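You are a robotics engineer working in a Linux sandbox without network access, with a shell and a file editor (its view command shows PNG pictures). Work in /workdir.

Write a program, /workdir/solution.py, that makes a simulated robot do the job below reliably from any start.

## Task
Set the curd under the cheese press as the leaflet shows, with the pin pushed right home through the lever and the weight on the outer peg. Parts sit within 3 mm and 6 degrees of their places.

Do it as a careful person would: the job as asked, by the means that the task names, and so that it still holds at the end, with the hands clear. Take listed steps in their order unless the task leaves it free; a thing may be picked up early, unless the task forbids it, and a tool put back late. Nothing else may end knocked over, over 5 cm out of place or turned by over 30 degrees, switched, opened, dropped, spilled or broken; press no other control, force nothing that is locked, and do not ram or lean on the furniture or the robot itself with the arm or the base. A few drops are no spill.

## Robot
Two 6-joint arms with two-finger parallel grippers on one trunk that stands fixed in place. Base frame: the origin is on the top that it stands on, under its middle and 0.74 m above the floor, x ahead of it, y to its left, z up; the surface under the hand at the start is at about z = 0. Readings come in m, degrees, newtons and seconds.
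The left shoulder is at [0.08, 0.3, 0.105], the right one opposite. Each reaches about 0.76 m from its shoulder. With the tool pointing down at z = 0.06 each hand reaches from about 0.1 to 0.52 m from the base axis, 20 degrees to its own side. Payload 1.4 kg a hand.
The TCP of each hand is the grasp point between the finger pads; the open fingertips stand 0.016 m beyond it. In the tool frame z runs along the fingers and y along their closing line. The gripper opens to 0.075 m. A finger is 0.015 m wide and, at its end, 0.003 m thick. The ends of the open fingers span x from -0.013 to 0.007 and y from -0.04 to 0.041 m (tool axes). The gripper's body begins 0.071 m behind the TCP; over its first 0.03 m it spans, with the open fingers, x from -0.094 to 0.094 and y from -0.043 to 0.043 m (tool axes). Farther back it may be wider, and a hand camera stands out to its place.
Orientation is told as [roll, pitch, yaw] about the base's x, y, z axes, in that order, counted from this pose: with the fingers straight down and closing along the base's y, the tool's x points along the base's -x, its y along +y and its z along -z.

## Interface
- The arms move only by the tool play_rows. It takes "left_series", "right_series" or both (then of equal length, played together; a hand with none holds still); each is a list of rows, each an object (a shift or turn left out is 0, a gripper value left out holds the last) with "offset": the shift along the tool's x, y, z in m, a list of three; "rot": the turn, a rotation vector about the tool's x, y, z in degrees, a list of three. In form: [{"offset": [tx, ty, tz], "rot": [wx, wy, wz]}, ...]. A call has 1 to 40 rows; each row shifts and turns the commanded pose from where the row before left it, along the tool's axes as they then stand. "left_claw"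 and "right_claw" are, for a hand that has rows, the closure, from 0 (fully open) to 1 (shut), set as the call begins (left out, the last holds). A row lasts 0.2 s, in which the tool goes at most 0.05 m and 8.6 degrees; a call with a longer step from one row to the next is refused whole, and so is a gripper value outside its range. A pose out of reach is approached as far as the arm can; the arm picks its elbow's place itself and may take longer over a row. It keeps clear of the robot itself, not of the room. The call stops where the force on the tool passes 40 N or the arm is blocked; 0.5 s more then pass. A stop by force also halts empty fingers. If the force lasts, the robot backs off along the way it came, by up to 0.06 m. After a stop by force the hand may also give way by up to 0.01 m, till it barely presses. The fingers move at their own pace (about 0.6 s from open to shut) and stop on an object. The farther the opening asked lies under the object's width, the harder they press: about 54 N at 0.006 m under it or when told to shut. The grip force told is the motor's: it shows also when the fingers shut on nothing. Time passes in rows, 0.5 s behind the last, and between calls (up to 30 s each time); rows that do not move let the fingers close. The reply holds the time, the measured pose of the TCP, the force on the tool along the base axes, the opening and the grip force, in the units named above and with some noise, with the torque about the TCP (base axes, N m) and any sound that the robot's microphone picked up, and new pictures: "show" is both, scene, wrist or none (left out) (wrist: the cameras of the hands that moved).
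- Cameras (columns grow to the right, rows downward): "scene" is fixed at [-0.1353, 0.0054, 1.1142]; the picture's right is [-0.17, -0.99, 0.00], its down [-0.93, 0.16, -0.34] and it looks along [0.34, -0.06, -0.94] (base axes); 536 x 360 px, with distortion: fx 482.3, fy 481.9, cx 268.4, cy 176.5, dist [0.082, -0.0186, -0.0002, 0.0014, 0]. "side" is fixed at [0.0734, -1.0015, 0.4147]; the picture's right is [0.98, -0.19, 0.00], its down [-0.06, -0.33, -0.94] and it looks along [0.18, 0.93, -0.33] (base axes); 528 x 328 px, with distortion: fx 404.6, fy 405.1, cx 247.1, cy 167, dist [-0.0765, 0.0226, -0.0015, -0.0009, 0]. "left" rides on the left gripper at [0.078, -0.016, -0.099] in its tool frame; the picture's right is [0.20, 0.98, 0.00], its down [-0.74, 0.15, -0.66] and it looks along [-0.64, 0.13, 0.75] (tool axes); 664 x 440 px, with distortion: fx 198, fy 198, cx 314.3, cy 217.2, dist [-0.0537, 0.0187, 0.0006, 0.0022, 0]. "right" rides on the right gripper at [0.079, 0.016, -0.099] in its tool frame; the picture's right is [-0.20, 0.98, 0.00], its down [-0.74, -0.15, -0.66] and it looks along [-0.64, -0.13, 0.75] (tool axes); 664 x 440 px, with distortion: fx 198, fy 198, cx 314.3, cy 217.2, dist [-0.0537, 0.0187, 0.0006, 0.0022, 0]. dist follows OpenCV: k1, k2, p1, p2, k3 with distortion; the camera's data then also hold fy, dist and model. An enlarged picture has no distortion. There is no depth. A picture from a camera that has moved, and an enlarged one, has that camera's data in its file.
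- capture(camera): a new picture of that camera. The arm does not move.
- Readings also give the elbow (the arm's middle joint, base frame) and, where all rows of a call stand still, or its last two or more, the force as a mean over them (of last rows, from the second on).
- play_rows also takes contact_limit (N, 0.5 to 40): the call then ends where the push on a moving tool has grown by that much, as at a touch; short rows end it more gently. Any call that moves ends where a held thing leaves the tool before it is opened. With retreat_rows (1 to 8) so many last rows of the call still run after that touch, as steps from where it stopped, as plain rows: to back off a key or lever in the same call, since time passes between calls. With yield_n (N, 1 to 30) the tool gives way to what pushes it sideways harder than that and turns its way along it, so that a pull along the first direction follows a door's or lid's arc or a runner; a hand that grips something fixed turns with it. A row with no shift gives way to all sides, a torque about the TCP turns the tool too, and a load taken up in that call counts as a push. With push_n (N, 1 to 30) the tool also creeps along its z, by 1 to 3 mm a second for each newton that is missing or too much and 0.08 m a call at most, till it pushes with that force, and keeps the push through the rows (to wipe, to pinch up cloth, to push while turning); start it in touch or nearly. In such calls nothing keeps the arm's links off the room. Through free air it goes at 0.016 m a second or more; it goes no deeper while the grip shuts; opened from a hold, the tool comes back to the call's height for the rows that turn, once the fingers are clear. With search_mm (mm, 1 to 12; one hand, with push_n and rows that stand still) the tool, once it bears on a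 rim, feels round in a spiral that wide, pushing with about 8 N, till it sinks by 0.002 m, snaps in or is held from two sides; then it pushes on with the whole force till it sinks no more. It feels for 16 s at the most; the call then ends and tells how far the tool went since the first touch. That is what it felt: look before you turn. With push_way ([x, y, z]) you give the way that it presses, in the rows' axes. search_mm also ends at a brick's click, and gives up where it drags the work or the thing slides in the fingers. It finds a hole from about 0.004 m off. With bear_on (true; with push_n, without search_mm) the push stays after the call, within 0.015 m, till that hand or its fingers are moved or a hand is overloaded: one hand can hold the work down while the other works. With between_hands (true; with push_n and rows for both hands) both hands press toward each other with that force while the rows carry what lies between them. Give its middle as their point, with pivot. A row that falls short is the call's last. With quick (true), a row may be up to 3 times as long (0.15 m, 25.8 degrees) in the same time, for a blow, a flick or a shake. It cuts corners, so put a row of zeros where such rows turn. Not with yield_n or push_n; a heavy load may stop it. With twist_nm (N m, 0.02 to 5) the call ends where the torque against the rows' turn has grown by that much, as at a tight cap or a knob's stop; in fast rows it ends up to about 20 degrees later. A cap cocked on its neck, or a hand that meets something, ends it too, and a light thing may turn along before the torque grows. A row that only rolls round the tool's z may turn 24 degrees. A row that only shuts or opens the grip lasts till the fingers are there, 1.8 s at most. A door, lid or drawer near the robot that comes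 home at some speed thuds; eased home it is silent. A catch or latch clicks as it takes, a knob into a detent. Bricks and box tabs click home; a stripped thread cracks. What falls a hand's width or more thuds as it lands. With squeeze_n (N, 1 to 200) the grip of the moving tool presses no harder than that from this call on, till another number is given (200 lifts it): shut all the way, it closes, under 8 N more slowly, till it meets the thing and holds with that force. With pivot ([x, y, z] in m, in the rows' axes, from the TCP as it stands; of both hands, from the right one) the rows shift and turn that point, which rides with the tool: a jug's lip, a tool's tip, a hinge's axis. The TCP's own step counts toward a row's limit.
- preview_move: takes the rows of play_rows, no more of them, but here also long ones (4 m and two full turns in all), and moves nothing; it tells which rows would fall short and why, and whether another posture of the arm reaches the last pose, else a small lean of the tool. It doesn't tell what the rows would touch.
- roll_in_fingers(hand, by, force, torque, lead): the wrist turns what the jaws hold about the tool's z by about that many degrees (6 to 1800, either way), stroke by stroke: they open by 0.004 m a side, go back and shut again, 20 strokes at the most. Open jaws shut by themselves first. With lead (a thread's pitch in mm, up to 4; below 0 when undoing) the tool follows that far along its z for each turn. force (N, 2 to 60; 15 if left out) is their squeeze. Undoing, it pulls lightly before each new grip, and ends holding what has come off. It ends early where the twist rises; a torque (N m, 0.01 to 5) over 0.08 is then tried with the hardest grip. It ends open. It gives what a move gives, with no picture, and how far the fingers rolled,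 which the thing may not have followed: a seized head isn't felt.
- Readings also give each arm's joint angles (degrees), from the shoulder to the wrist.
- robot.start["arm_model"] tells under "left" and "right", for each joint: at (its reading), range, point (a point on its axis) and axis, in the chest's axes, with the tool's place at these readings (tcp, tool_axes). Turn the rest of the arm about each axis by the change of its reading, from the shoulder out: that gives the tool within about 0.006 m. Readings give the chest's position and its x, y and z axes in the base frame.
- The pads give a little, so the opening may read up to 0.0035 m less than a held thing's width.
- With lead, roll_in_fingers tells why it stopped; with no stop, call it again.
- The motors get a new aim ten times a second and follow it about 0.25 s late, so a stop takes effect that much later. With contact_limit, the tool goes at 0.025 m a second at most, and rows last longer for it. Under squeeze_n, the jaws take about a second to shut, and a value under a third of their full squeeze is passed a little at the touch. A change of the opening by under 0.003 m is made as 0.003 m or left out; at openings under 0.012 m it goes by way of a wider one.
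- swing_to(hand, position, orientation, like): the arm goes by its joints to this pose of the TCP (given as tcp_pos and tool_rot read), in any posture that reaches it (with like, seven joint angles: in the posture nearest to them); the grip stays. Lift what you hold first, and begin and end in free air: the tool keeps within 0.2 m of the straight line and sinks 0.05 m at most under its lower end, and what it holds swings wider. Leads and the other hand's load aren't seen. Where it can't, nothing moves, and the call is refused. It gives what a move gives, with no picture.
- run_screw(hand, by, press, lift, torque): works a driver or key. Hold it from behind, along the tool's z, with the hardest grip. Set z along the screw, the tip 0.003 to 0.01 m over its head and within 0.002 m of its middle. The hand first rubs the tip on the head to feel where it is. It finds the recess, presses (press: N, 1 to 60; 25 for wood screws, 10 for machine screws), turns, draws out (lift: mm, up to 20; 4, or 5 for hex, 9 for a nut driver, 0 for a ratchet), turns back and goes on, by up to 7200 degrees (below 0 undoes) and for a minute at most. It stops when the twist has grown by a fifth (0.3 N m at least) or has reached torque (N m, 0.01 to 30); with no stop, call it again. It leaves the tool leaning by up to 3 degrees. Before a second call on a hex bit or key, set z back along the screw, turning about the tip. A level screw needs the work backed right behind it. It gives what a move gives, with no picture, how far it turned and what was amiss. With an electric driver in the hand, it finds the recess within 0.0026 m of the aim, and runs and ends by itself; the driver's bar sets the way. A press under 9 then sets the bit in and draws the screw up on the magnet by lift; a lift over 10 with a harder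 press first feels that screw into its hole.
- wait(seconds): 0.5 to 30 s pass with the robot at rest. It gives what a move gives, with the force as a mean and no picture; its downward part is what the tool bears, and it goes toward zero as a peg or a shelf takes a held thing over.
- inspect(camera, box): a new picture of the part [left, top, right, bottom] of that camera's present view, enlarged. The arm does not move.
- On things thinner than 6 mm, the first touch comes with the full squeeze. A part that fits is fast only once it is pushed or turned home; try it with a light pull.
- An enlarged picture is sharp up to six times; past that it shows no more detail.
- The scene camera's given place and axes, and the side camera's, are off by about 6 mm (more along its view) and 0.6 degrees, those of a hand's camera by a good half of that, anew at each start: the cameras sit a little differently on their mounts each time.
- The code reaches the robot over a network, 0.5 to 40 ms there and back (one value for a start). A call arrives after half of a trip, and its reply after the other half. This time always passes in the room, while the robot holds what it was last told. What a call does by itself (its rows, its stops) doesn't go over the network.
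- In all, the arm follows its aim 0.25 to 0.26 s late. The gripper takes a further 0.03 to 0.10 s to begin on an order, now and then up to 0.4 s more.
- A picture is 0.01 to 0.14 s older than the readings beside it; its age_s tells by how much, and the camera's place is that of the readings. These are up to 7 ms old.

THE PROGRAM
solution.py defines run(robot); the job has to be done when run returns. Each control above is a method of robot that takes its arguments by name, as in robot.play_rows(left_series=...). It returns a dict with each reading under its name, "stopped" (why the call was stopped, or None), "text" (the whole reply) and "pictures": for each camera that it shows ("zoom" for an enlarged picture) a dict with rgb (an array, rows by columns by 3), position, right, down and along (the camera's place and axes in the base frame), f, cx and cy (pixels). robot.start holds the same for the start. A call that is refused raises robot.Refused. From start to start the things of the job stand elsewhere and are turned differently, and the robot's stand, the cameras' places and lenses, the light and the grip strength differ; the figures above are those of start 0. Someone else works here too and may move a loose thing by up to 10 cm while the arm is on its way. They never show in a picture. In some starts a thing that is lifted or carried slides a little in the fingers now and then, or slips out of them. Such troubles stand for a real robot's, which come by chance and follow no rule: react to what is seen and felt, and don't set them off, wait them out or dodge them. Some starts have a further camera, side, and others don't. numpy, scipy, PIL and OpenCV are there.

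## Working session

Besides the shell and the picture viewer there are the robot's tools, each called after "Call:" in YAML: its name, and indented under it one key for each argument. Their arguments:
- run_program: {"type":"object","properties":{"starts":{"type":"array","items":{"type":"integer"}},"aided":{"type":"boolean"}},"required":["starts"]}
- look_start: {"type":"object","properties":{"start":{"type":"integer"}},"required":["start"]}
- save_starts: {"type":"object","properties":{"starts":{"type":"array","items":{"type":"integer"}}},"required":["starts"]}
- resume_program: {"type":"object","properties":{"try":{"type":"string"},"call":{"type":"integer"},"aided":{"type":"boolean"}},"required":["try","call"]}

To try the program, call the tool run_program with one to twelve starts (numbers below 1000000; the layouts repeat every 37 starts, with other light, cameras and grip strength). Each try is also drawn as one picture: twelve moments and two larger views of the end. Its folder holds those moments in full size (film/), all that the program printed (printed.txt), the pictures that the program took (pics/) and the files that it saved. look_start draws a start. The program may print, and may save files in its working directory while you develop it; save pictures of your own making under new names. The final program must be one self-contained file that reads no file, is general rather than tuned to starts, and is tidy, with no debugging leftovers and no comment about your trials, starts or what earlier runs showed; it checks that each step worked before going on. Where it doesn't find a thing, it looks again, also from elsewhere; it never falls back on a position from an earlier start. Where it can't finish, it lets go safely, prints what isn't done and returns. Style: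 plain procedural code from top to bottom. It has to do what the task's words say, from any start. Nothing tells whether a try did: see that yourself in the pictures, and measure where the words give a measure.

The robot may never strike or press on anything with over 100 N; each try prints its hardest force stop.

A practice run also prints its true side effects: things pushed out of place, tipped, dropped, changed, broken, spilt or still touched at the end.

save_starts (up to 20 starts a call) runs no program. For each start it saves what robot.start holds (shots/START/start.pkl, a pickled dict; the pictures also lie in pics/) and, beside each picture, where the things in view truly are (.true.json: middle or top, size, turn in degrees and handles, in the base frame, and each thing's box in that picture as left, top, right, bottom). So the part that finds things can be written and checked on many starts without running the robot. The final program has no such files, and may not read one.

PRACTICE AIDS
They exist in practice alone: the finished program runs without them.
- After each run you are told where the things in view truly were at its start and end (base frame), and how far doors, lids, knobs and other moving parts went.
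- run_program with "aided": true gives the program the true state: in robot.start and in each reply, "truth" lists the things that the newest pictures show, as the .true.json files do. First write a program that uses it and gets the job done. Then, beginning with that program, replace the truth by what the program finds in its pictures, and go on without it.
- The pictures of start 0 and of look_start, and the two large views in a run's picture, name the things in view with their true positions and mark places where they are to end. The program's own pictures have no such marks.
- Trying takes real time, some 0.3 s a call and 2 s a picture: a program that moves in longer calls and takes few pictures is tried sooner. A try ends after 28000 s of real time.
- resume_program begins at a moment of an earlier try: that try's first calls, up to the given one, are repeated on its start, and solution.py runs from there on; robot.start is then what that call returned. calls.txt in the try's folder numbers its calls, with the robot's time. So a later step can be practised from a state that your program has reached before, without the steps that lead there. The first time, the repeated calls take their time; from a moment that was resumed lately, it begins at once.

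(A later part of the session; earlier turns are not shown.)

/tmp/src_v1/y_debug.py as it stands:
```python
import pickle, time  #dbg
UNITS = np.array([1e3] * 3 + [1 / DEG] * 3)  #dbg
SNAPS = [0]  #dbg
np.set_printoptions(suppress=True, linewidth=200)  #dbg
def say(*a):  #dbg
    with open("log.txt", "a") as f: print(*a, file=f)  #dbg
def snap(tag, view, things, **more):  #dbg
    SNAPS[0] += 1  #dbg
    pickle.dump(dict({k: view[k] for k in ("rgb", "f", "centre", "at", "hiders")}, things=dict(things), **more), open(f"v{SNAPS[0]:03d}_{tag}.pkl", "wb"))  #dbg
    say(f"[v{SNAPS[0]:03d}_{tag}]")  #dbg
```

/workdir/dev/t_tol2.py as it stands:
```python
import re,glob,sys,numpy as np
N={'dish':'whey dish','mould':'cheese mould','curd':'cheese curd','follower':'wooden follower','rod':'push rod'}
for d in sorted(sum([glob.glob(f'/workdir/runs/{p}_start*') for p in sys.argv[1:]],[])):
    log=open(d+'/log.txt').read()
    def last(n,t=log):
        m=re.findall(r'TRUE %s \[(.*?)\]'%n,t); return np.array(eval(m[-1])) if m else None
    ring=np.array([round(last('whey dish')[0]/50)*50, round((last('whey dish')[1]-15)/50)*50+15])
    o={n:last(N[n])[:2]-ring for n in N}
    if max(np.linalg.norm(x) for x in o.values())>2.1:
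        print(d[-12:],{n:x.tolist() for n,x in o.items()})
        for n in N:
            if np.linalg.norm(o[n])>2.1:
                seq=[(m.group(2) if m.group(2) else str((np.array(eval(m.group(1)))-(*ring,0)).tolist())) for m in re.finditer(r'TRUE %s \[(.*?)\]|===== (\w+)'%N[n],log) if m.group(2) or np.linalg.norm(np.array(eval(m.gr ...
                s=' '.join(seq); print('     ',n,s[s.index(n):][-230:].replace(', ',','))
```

Call:
run_program:
  starts: [244,245,246,247,248,249,250,251,252,253,261,263]
  aided: true

```text
start 244: the program ran to its end; ended at 587 s after 516 calls; force stops 0; side effects: none; picture: runs/064_start244/film.png
truly, at the start (base frame, m): whey dish middle [0.417, 0.623, 0.011], turned 7.0 degrees; cheese mould middle [0.442, 0.25, 0.035], turned -27.0 degrees; cheese curd middle [0.078, 0.482, 0.024], turned 98.0 degrees; wooden follower middle [0.167, 0.14, 0.018], turned -97.0 degrees; push rod middle [0.179, 0.059, 0.022], turned 30.0 degrees; press lever middle [0.554, 0.001, 0.021], turned -72.0 degrees; pivot pin middle [0.292, 0.141, 0.01], turned 63.0 degrees; iron weight middle [0.331, -0.063, 0.023], turned -115.0 degrees; pin rest middle [0.35, 0.075, 0.014], turned -90.0 degrees; leaflet middle [0.611, 0.451, 0.133], turned -87.0 degrees; ripening cheese middle [0.655, -0.235, 0.034], turned -93.0 degrees; ripening cheese middle [0.659, -0.16, 0.034], turned -93.0 degrees; ripening slats middle [0.659, -0.16, 0.007], turned -93.0 degrees; lever rest middle [0.445, 0.0, 0.007], turned -90.0 degrees; rod rest middle [0.255, -0.015, 0.01], turned -90.0 degrees; ripening cheese middle [0.663, -0.085, 0.034], turned -93.0 degrees
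truly, at the end (base frame, m): whey dish middle [0.299, 0.315, 0.031], turned 48.0 degrees; cheese mould middle [0.299, 0.315, 0.059], turned 48.0 degrees; cheese curd middle [0.301, 0.315, 0.048], turned -3.0 degrees; wooden follower middle [0.299, 0.315, 0.09], turned -52.0 degrees; push rod middle [0.299, 0.315, 0.116], turned 105.0 degrees; press lever middle [0.3, 0.297, 0.158], turned -90.0 degrees; pivot pin middle [0.293, 0.405, 0.15], turned -90.0 degrees; iron weight middle [0.301, 0.194, 0.182], turned -150.0 degrees
Trouble: stopped in row 6 (left hand): the held thing left the tool; the commanded pose is now the measured one
The curd is under the press.

start 245: the program ran to its end; ended at 517 s after 446 calls; force stops 0; side effects: none; picture: runs/064_start245/film.png
truly, at the start (base frame, m): whey dish middle [0.258, 0.105, 0.011], turned -36.0 degrees; cheese mould middle [0.471, 0.092, 0.035], turned 128.0 degrees; cheese curd middle [0.238, 0.237, 0.031], turned -27.0 degrees; wooden follower middle [0.445, -0.163, 0.018], turned 150.0 degrees; push rod middle [0.164, -0.059, 0.022], turned 46.0 degrees; press lever middle [0.45, -0.408, 0.035], turned -101.0 degrees; pivot pin middle [0.234, -0.339, 0.01], turned -75.0 degrees; iron weight middle [0.337, -0.411, 0.023], turned 89.0 degrees; pin rest middle [0.3, -0.325, 0.014], turned -82.0 degrees; lever rest middle [0.45, -0.41, 0.007], turned -101.0 degrees; curd slate middle [0.251, 0.267, 0.004], turned -54.0 degrees; rod rest middle [0.255, -0.415, 0.01], turned -90.0 degrees; leaflet middle [0.639, -0.11, 0.133], turned -91.0 degrees; ripening cheese middle [0.65, -0.465, 0.034], turned -90.0 degrees; ripening cheese middle [0.65, -0.54, 0.034], turned -90.0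 degrees; ripening slats middle [0.65, -0.54, 0.007], turned -90.0 degrees
truly, at the end (base frame, m): whey dish middle [0.299, -0.085, 0.031], turned 40.0 degrees; cheese mould middle [0.3, -0.084, 0.059], turned 159.0 degrees; cheese curd middle [0.299, -0.085, 0.048], turned -56.0 degrees; wooden follower middle [0.299, -0.085, 0.09], turned -150.0 degrees; push rod middle [0.299, -0.085, 0.116], turned 31.0 degrees; press lever middle [0.3, -0.103, 0.158], turned -90.0 degrees; pivot pin middle [0.292, 0.005, 0.15], turned -90.0 degrees; iron weight middle [0.3, -0.207, 0.182], turned 127.0 degrees
The curd is under the press.

start 246: the program ran to its end; ended at 589 s after 469 calls; force stops 0; side effects: none; picture: runs/064_start246/film.png
truly, at the start (base frame, m): whey dish middle [0.427, 0.191, 0.011], turned -61.0 degrees; cheese mould middle [0.136, -0.13, 0.035], turned -164.0 degrees; cheese curd middle [0.162, 0.241, 0.029], turned -152.0 degrees; wooden follower middle [0.468, -0.171, 0.018], turned 175.0 degrees; push rod middle [0.187, -0.472, 0.022], turned 110.0 degrees; press lever middle [0.504, -0.417, 0.021], turned -109.0 degrees; pivot pin middle [0.373, -0.246, 0.01], turned 109.0 degrees; iron weight middle [0.335, -0.4, 0.023], turned 18.0 degrees; pin rest middle [0.35, -0.325, 0.014], turned -90.0 degrees; lever rest middle [0.454, -0.42, 0.007], turned -100.0 degrees; rod rest middle [0.255, -0.415, 0.01], turned -90.0 degrees; curd slate middle [0.217, 0.234, 0.004], turned -69.0 degrees; ripening cheese middle [0.65, -0.465, 0.034], turned -90.0 degrees; leaflet middle [0.643, -0.035, 0.133], turned -93.0 degrees; ripening cheese middle [0.65, -0.54, 0.034], turned -90.0 degrees; ripening slats middle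 [0.65, -0.54, 0.007], turned -90.0 degrees
truly, at the end (base frame, m): whey dish middle [0.3, -0.084, 0.031], turned -107.0 degrees; cheese mould middle [0.301, -0.084, 0.059], turned 165.0 degrees; cheese curd middle [0.3, -0.084, 0.048], turned 127.0 degrees; wooden follower middle [0.301, -0.085, 0.09], turned -125.0 degrees; push rod middle [0.301, -0.086, 0.116], turned -175.0 degrees; press lever middle [0.3, -0.103, 0.158], turned -90.0 degrees; pivot pin middle [0.292, 0.005, 0.15], turned -90.0 degrees; iron weight middle [0.3, -0.206, 0.182], turned 49.0 degrees
The curd is under the press.

start 247: the program ran to its end; ended at 509 s after 402 calls; force stops 0; side effects: none; picture: runs/064_start247/film.png
truly, at the start (base frame, m): whey dish middle [0.137, 0.126, 0.011], turned -113.0 degrees; cheese mould middle [0.449, 0.046, 0.035], turned 61.0 degrees; cheese curd middle [0.409, 0.266, 0.028], turned 179.0 degrees; wooden follower middle [0.204, -0.169, 0.018], turned 10.0 degrees; push rod middle [0.339, -0.21, 0.022], turned -144.0 degrees; press lever middle [0.499, -0.367, 0.014], turned -120.0 degrees; pivot pin middle [0.395, -0.134, 0.01], turned -1.0 degrees; iron weight middle [0.363, -0.406, 0.023], turned 176.0 degrees; lever rest middle [0.436, -0.302, 0.007], turned -89.0 degrees; curd slate middle [0.4, 0.204, 0.004], turned -125.0 degrees; pin rest middle [0.45, -0.161, 0.014], turned -120.0 degrees; rod rest middle [0.255, -0.315, 0.01], turned -90.0 degrees; ripening cheese middle [0.65, -0.365, 0.034], turned -90.0 degrees; ripening cheese middle [0.65, -0.44, 0.034], turned -90.0 degrees; ripening slats middle [0.65, -0.44, 0.007], turned -90.0 degrees; leaflet middle [0.637, 0.073, 0.133], turned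 -95.0 degrees
truly, at the end (base frame, m): whey dish middle [0.3, 0.016, 0.031], turned -113.0 degrees; cheese mould middle [0.3, 0.016, 0.059], turned 106.0 degrees; cheese curd middle [0.301, 0.015, 0.048], turned 147.0 degrees; wooden follower middle [0.299, 0.016, 0.09], turned 10.0 degrees; push rod middle [0.299, 0.015, 0.116], turned -114.0 degrees; press lever middle [0.301, -0.003, 0.158], turned -90.0 degrees; pivot pin middle [0.292, 0.105, 0.15], turned -90.0 degrees; iron weight middle [0.3, -0.106, 0.182], turned -123.0 degrees
The curd is under the press.

start 248: the program ran to its end; ended at 534 s after 430 calls; force stops 0; side effects: none; picture: runs/064_start248/film.png
truly, at the start (base frame, m): whey dish middle [0.421, 0.019, 0.011], turned 4.0 degrees; cheese mould middle [0.203, 0.015, 0.035], turned -81.0 degrees; cheese curd middle [0.229, 0.165, 0.028], turned -8.0 degrees; wooden follower middle [0.138, -0.446, 0.018], turned -101.0 degrees; push rod middle [0.264, -0.349, 0.022], turned -150.0 degrees; press lever middle [0.446, -0.283, 0.021], turned 96.0 degrees; pivot pin middle [0.371, -0.343, 0.01], turned 114.0 degrees; iron weight middle [0.341, -0.515, 0.023], turned -164.0 degrees; pin rest middle [0.35, -0.425, 0.014], turned -90.0 degrees; curd slate middle [0.29, 0.167, 0.004], turned -106.0 degrees; lever rest middle [0.445, -0.5, 0.007], turned -90.0 degrees; rod rest middle [0.255, -0.515, 0.01], turned -90.0 degrees; leaflet middle [0.627, -0.055, 0.133], turned -84.0 degrees; ripening cheese middle [0.65, -0.565, 0.034], turned -90.0 degrees; ripening cheese middle [0.65, -0.64, 0.034], turned -90.0 degrees; ripening slats middle [0.65, -0.64, 0.007], turned -90.0 degrees
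truly, at the end (base frame, m): whey dish middle [0.3, -0.185, 0.031], turned 33.0 degrees; cheese mould middle [0.3, -0.184, 0.059], turned -82.0 degrees; cheese curd middle [0.299, -0.185, 0.048], turned -14.0 degrees; wooden follower middle [0.3, -0.183, 0.09], turned 49.0 degrees; push rod middle [0.301, -0.184, 0.116], turned -134.0 degrees; press lever middle [0.299, -0.203, 0.158], turned -90.0 degrees; pivot pin middle [0.293, -0.095, 0.15], turned -90.0 degrees; iron weight middle [0.3, -0.306, 0.182], turned -135.0 degrees
The curd is under the press.

start 249: the program ran to its end; ended at 568 s after 465 calls; force stops 0; side effects: none; picture: runs/064_start249/film.png
truly, at the start (base frame, m): whey dish middle [0.408, 0.259, 0.011], turned -16.0 degrees; cheese mould middle [0.154, 0.216, 0.035], turned -162.0 degrees; cheese curd middle [0.275, 0.197, 0.024], turned 92.0 degrees; wooden follower middle [0.424, 0.059, 0.018], turned 110.0 degrees; push rod middle [0.204, -0.217, 0.022], turned -37.0 degrees; press lever middle [0.498, -0.314, 0.035], turned -60.0 degrees; pivot pin middle [0.381, -0.304, 0.01], turned -65.0 degrees; iron weight middle [0.243, -0.432, 0.023], turned -117.0 degrees; pin rest middle [0.35, -0.225, 0.014], turned -90.0 degrees; lever rest middle [0.499, -0.316, 0.007], turned -60.0 degrees; curd slate middle [0.275, 0.345, 0.004], turned -90.0 degrees; rod rest middle [0.255, -0.315, 0.01], turned -90.0 degrees; ripening cheese middle [0.65, -0.365, 0.034], turned -90.0 degrees; ripening cheese middle [0.65, -0.44, 0.034], turned -90.0 degrees; leaflet middle [0.646, 0.097, 0.133], turned -87.0 degrees; ripening slats middle [0.65, -0.44, 0.007], turned -90.0 degrees
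truly, at the end (base frame, m): whey dish middle [0.299, 0.015, 0.031], turned -63.0 degrees; cheese mould middle [0.3, 0.016, 0.059], turned 153.0 degrees; cheese curd middle [0.301, 0.016, 0.048], turned -164.0 degrees; wooden follower middle [0.3, 0.016, 0.09], turned -123.0 degrees; push rod middle [0.3, 0.016, 0.116], turned -7.0 degrees; press lever middle [0.3, -0.003, 0.158], turned -90.0 degrees; pivot pin middle [0.292, 0.105, 0.15], turned -90.0 degrees; iron weight middle [0.3, -0.107, 0.182], turned -45.0 degrees
The curd is under the press.

start 250: the program ran to its end; ended at 568 s after 444 calls; force stops 0; side effects: none; picture: runs/064_start250/film.png
truly, at the start (base frame, m): whey dish middle [0.427, 0.168, 0.011], turned 39.0 degrees; cheese mould middle [0.24, 0.224, 0.035], turned 23.0 degrees; cheese curd middle [0.058, 0.143, 0.024], turned -53.0 degrees; wooden follower middle [0.479, -0.164, 0.018], turned -81.0 degrees; push rod middle [0.172, -0.111, 0.022], turned 142.0 degrees; press lever middle [0.516, -0.343, 0.014], turned -75.0 degrees; pivot pin middle [0.329, -0.165, 0.01], turned -135.0 degrees; iron weight middle [0.337, -0.338, 0.023], turned -93.0 degrees; pin rest middle [0.35, -0.225, 0.014], turned -90.0 degrees; lever rest middle [0.449, -0.368, 0.007], turned -60.0 degrees; curd slate middle [0.275, 0.345, 0.004], turned -90.0 degrees; rod rest middle [0.255, -0.315, 0.01], turned -90.0 degrees; ripening cheese middle [0.65, -0.365, 0.034], turned -90.0 degrees; ripening cheese middle [0.65, -0.44, 0.034], turned -90.0 degrees; ripening slats middle [0.65, -0.44, 0.007], turned -90.0 degrees; ripening cheese middle [0.65, -0.515, 0.034], turned -90.0 degrees
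truly, at the end (base frame, m): whey dish middle [0.301, 0.016, 0.031], turned -66.0 degrees; cheese mould middle [0.3, 0.015, 0.059], turned 7.0 degrees; cheese curd middle [0.3, 0.015, 0.048], turned -127.0 degrees; wooden follower middle [0.3, 0.015, 0.09], turned -22.0 degrees; push rod middle [0.3, 0.015, 0.116], turned 158.0 degrees; press lever middle [0.3, -0.003, 0.158], turned -90.0 degrees; pivot pin middle [0.292, 0.105, 0.15], turned 90.0 degrees; iron weight middle [0.301, -0.107, 0.182], turned -48.0 degrees
The curd is under the press.

start 251: the program ran to its end; ended at 801 s after 606 calls; force stops 0; side effects: none; picture: runs/064_start251/film.png
truly, at the start (base frame, m): whey dish middle [0.376, 0.011, 0.011], turned -79.0 degrees; cheese mould middle [0.138, 0.129, 0.035], turned 136.0 degrees; cheese curd middle [0.38, 0.188, 0.024], turned -33.0 degrees; wooden follower middle [0.173, -0.333, 0.018], turned -25.0 degrees; push rod middle [0.145, -0.542, 0.022], turned 128.0 degrees; press lever middle [0.555, -0.353, 0.015], turned -17.0 degrees; pivot pin middle [0.31, -0.417, 0.01], turned 170.0 degrees; iron weight middle [0.33, -0.563, 0.023], turned -95.0 degrees; lever rest middle [0.442, -0.366, 0.007], turned -94.0 degrees; pin rest middle [0.34, -0.439, 0.014], turned -110.0 degrees; curd slate middle [0.275, 0.145, 0.004], turned -90.0 degrees; rod rest middle [0.255, -0.515, 0.01], turned -90.0 degrees; leaflet middle [0.634, -0.035, 0.133], turned -93.0 degrees; ripening cheese middle [0.65, -0.565, 0.034], turned -90.0 degrees; ripening cheese middle [0.65, -0.64, 0.034], turned -90.0 degrees; ripening slats middle [0.65, -0.64, 0.007], turned -90.0 degrees
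truly, at the end (base frame, m): whey dish middle [0.3, -0.184, 0.031], turned -140.0 degrees; cheese mould middle [0.3, -0.185, 0.059], turned 177.0 degrees; cheese curd middle [0.299, -0.186, 0.048], turned -63.0 degrees; wooden follower middle [0.3, -0.184, 0.09], turned 138.0 degrees; push rod middle [0.3, -0.184, 0.116], turned -127.0 degrees; press lever middle [0.3, -0.203, 0.158], turned -90.0 degrees; pivot pin middle [0.292, -0.095, 0.15], turned -90.0 degrees; iron weight middle [0.3, -0.306, 0.182], turned -46.0 degrees
Trouble: stopped in row 7 (right hand): the held thing left the tool; the commanded pose is now the measured one
Trouble: the mould lies the other way round
Trouble: the mould lies the other way round
Trouble: the follower is not where it was
Trouble: stopped in row 5 (right hand): the held thing left the tool; the commanded pose is now the measured one
The curd is under the press.

start 252: the program ran to its end; ended at 526 s after 444 calls; force stops 0; side effects: none; picture: runs/064_start252/film.png
truly, at the start (base frame, m): whey dish middle [0.41, 0.258, 0.011], turned -169.0 degrees; cheese mould middle [0.427, 0.033, 0.035], turned -5.0 degrees; cheese curd middle [0.15, 0.141, 0.024], turned -166.0 degrees; wooden follower middle [0.134, -0.008, 0.018], turned 133.0 degrees; push rod middle [0.193, -0.098, 0.022], turned -44.0 degrees; press lever middle [0.438, -0.347, 0.035], turned -90.0 degrees; pivot pin middle [0.248, -0.199, 0.01], turned -122.0 degrees; iron weight middle [0.344, -0.341, 0.023], turned -13.0 degrees; lever rest middle [0.438, -0.349, 0.007], turned -90.0 degrees; curd slate middle [0.275, 0.345, 0.004], turned -90.0 degrees; pin rest middle [0.292, -0.221, 0.014], turned -78.0 degrees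; rod rest middle [0.255, -0.315, 0.01], turned -90.0 degrees; ripening cheese middle [0.65, -0.365, 0.034], turned -90.0 degrees; ripening cheese middle [0.65, -0.44, 0.034], turned -90.0 degrees; ripening slats middle [0.65, -0.44, 0.007], turned -90.0 degrees; ripening cheese middle [0.65, -0.515, 0.034], turned -90.0 degrees
truly, at the end (base frame, m): whey dish middle [0.299, 0.015, 0.031], turned 145.0 degrees; cheese mould middle [0.299, 0.016, 0.059], turned 24.0 degrees; cheese curd middle [0.299, 0.015, 0.048], turned 179.0 degrees; wooden follower middle [0.298, 0.015, 0.09], turned 132.0 degrees; push rod middle [0.299, 0.015, 0.116], turned -74.0 degrees; press lever middle [0.3, -0.003, 0.158], turned -90.0 degrees; pivot pin middle [0.292, 0.105, 0.15], turned -90.0 degrees; iron weight middle [0.299, -0.106, 0.182], turned 47.0 degrees
Trouble: stopped in row 6 (left hand): the held thing left the tool; the commanded pose is now the measured one
The curd is under the press.

start 253: the program ran to its end; ended at 647 s after 448 calls; force stops 0; side effects: none; picture: runs/064_start253/film.png
truly, at the start (base frame, m): whey dish middle [0.414, 0.089, 0.011], turned 86.0 degrees; cheese mould middle [0.203, -0.127, 0.035], turned -132.0 degrees; cheese curd middle [0.298, -0.078, 0.024], turned -81.0 degrees; wooden follower middle [0.099, -0.467, 0.018], turned 134.0 degrees; push rod middle [0.177, -0.575, 0.022], turned 31.0 degrees; press lever middle [0.535, -0.598, 0.035], turned -82.0 degrees; pivot pin middle [0.408, -0.485, 0.01], turned -101.0 degrees; iron weight middle [0.268, -0.72, 0.023], turned 160.0 degrees; leaflet middle [0.569, -0.227, 0.133], turned -89.0 degrees; pin rest middle [0.404, -0.529, 0.014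], turned -53.0 degrees; curd slate middle [0.275, 0.045, 0.004], turned -90.0 degrees; rod rest middle [0.255, -0.615, 0.01], turned -90.0 degrees; lever rest middle [0.535, -0.6, 0.007], turned -82.0 degrees
truly, at the end (base frame, m): whey dish middle [0.301, -0.284, 0.031], turned 113.0 degrees; cheese mould middle [0.3, -0.284, 0.059], turned -116.0 degrees; cheese curd middle [0.299, -0.285, 0.048], turned -35.0 degrees; wooden follower middle [0.299, -0.285, 0.09], turned -150.0 degrees; push rod middle [0.299, -0.285, 0.116], turned 106.0 degrees; press lever middle [0.3, -0.303, 0.158], turned -90.0 degrees; pivot pin middle [0.292, -0.195, 0.15], turned -89.0 degrees; iron weight middle [0.3, -0.406, 0.182], turned -169.0 degrees
The curd is under the press.

start 261: the program ran to its end; ended at 624 s after 483 calls; force stops 0; side effects: none; picture: runs/064_start261/film.png
truly, at the start (base frame, m): whey dish middle [0.396, 0.253, 0.011], turned 70.0 degrees; cheese mould middle [0.346, 0.131, 0.035], turned 158.0 degrees; cheese curd middle [0.092, 0.104, 0.024], turned -61.0 degrees; wooden follower middle [0.152, -0.141, 0.018], turned 131.0 degrees; push rod middle [0.155, -0.489, 0.022], turned -29.0 degrees; press lever middle [0.556, -0.384, 0.026], turned 1.0 degrees; pivot pin middle [0.299, -0.32, 0.01], turned 1.0 degrees; iron weight middle [0.337, -0.528, 0.023], turned -130.0 degrees; pin rest middle [0.35, -0.325, 0.014], turned -90.0 degrees; curd slate middle [0.275, 0.245, 0.004], turned -90.0 degrees; lever rest middle [0.479, -0.417, 0.007], turned -84.0 degrees; rod rest middle [0.255, -0.415, 0.01], turned -90.0 degrees; leaflet middle [0.575, -0.065, 0.133], turned -101.0 degrees; ripening cheese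 middle [0.65, -0.465, 0.034], turned -90.0 degrees; ripening cheese middle [0.65, -0.54, 0.034], turned -90.0 degrees; ripening slats middle [0.65, -0.54, 0.007], turned -90.0 degrees
truly, at the end (base frame, m): whey dish middle [0.3, -0.084, 0.031], turned 24.0 degrees; cheese mould middle [0.3, -0.084, 0.059], turned -82.0 degrees; cheese curd middle [0.3, -0.084, 0.048], turned -124.0 degrees; wooden follower middle [0.3, -0.085, 0.09], turned 100.0 degrees; push rod middle [0.3, -0.086, 0.116], turned 61.0 degrees; press lever middle [0.299, -0.103, 0.158], turned -90.0 degrees; pivot pin middle [0.292, 0.005, 0.15], turned -89.0 degrees; iron weight middle [0.3, -0.207, 0.183], turned -70.0 degrees
Trouble: stopped in row 6 (left hand): the held thing left the tool; the commanded pose is now the measured one
The curd is under the press.

start 263: the program ran to its end; ended at 563 s after 454 calls; force stops 0; side effects: none; picture: runs/064_start263/film.png
truly, at the start (base frame, m): whey dish middle [0.434, -0.104, 0.011], turned -94.0 degrees; cheese mould middle [0.384, 0.162, 0.035], turned -169.0 degrees; cheese curd middle [0.303, 0.336, 0.024], turned 34.0 degrees; wooden follower middle [0.333, -0.422, 0.018], turned -57.0 degrees; push rod middle [0.568, -0.278, 0.022], turned 160.0 degrees; press lever middle [0.45, -0.419, 0.035], turned -97.0 degrees; pivot pin middle [0.365, -0.261, 0.01], turned 57.0 degrees; iron weight middle [0.208, -0.301, 0.023], turned 106.0 degrees; pin rest middle [0.35, -0.325, 0.014], turned -90.0 degrees; lever rest middle [0.45, -0.421, 0.007], turned -97.0 degrees; curd slate middle [0.275, 0.245, 0.004], turned -90.0 degrees; rod rest middle [0.255, -0.415, 0.01], turned -90.0 degrees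; ripening cheese middle [0.65, -0.465, 0.034], turned -90.0 degrees; ripening cheese middle [0.65, -0.54, 0.034], turned -90.0 degrees; leaflet middle [0.647, 0.026, 0.133], turned -89.0 degrees; ripening slats middle [0.65, -0.54, 0.007], turned -90.0 degrees
truly, at the end (base frame, m): whey dish middle [0.299, -0.085, 0.031], turned -36.0 degrees; cheese mould middle [0.3, -0.084, 0.059], turned 162.0 degrees; cheese curd middle [0.3, -0.085, 0.048], turned -11.0 degrees; wooden follower middle [0.299, -0.084, 0.09], turned 38.0 degrees; push rod middle [0.299, -0.085, 0.116], turned -155.0 degrees; press lever middle [0.3, -0.103, 0.158], turned -90.0 degrees; pivot pin middle [0.292, 0.005, 0.15], turned -89.0 degrees; iron weight middle [0.3, -0.206, 0.182], turned 180.0 degrees
Trouble: stopped in row 1 (right hand): the held thing left the tool; the commanded pose is now the measured one
The curd is under the press.
```

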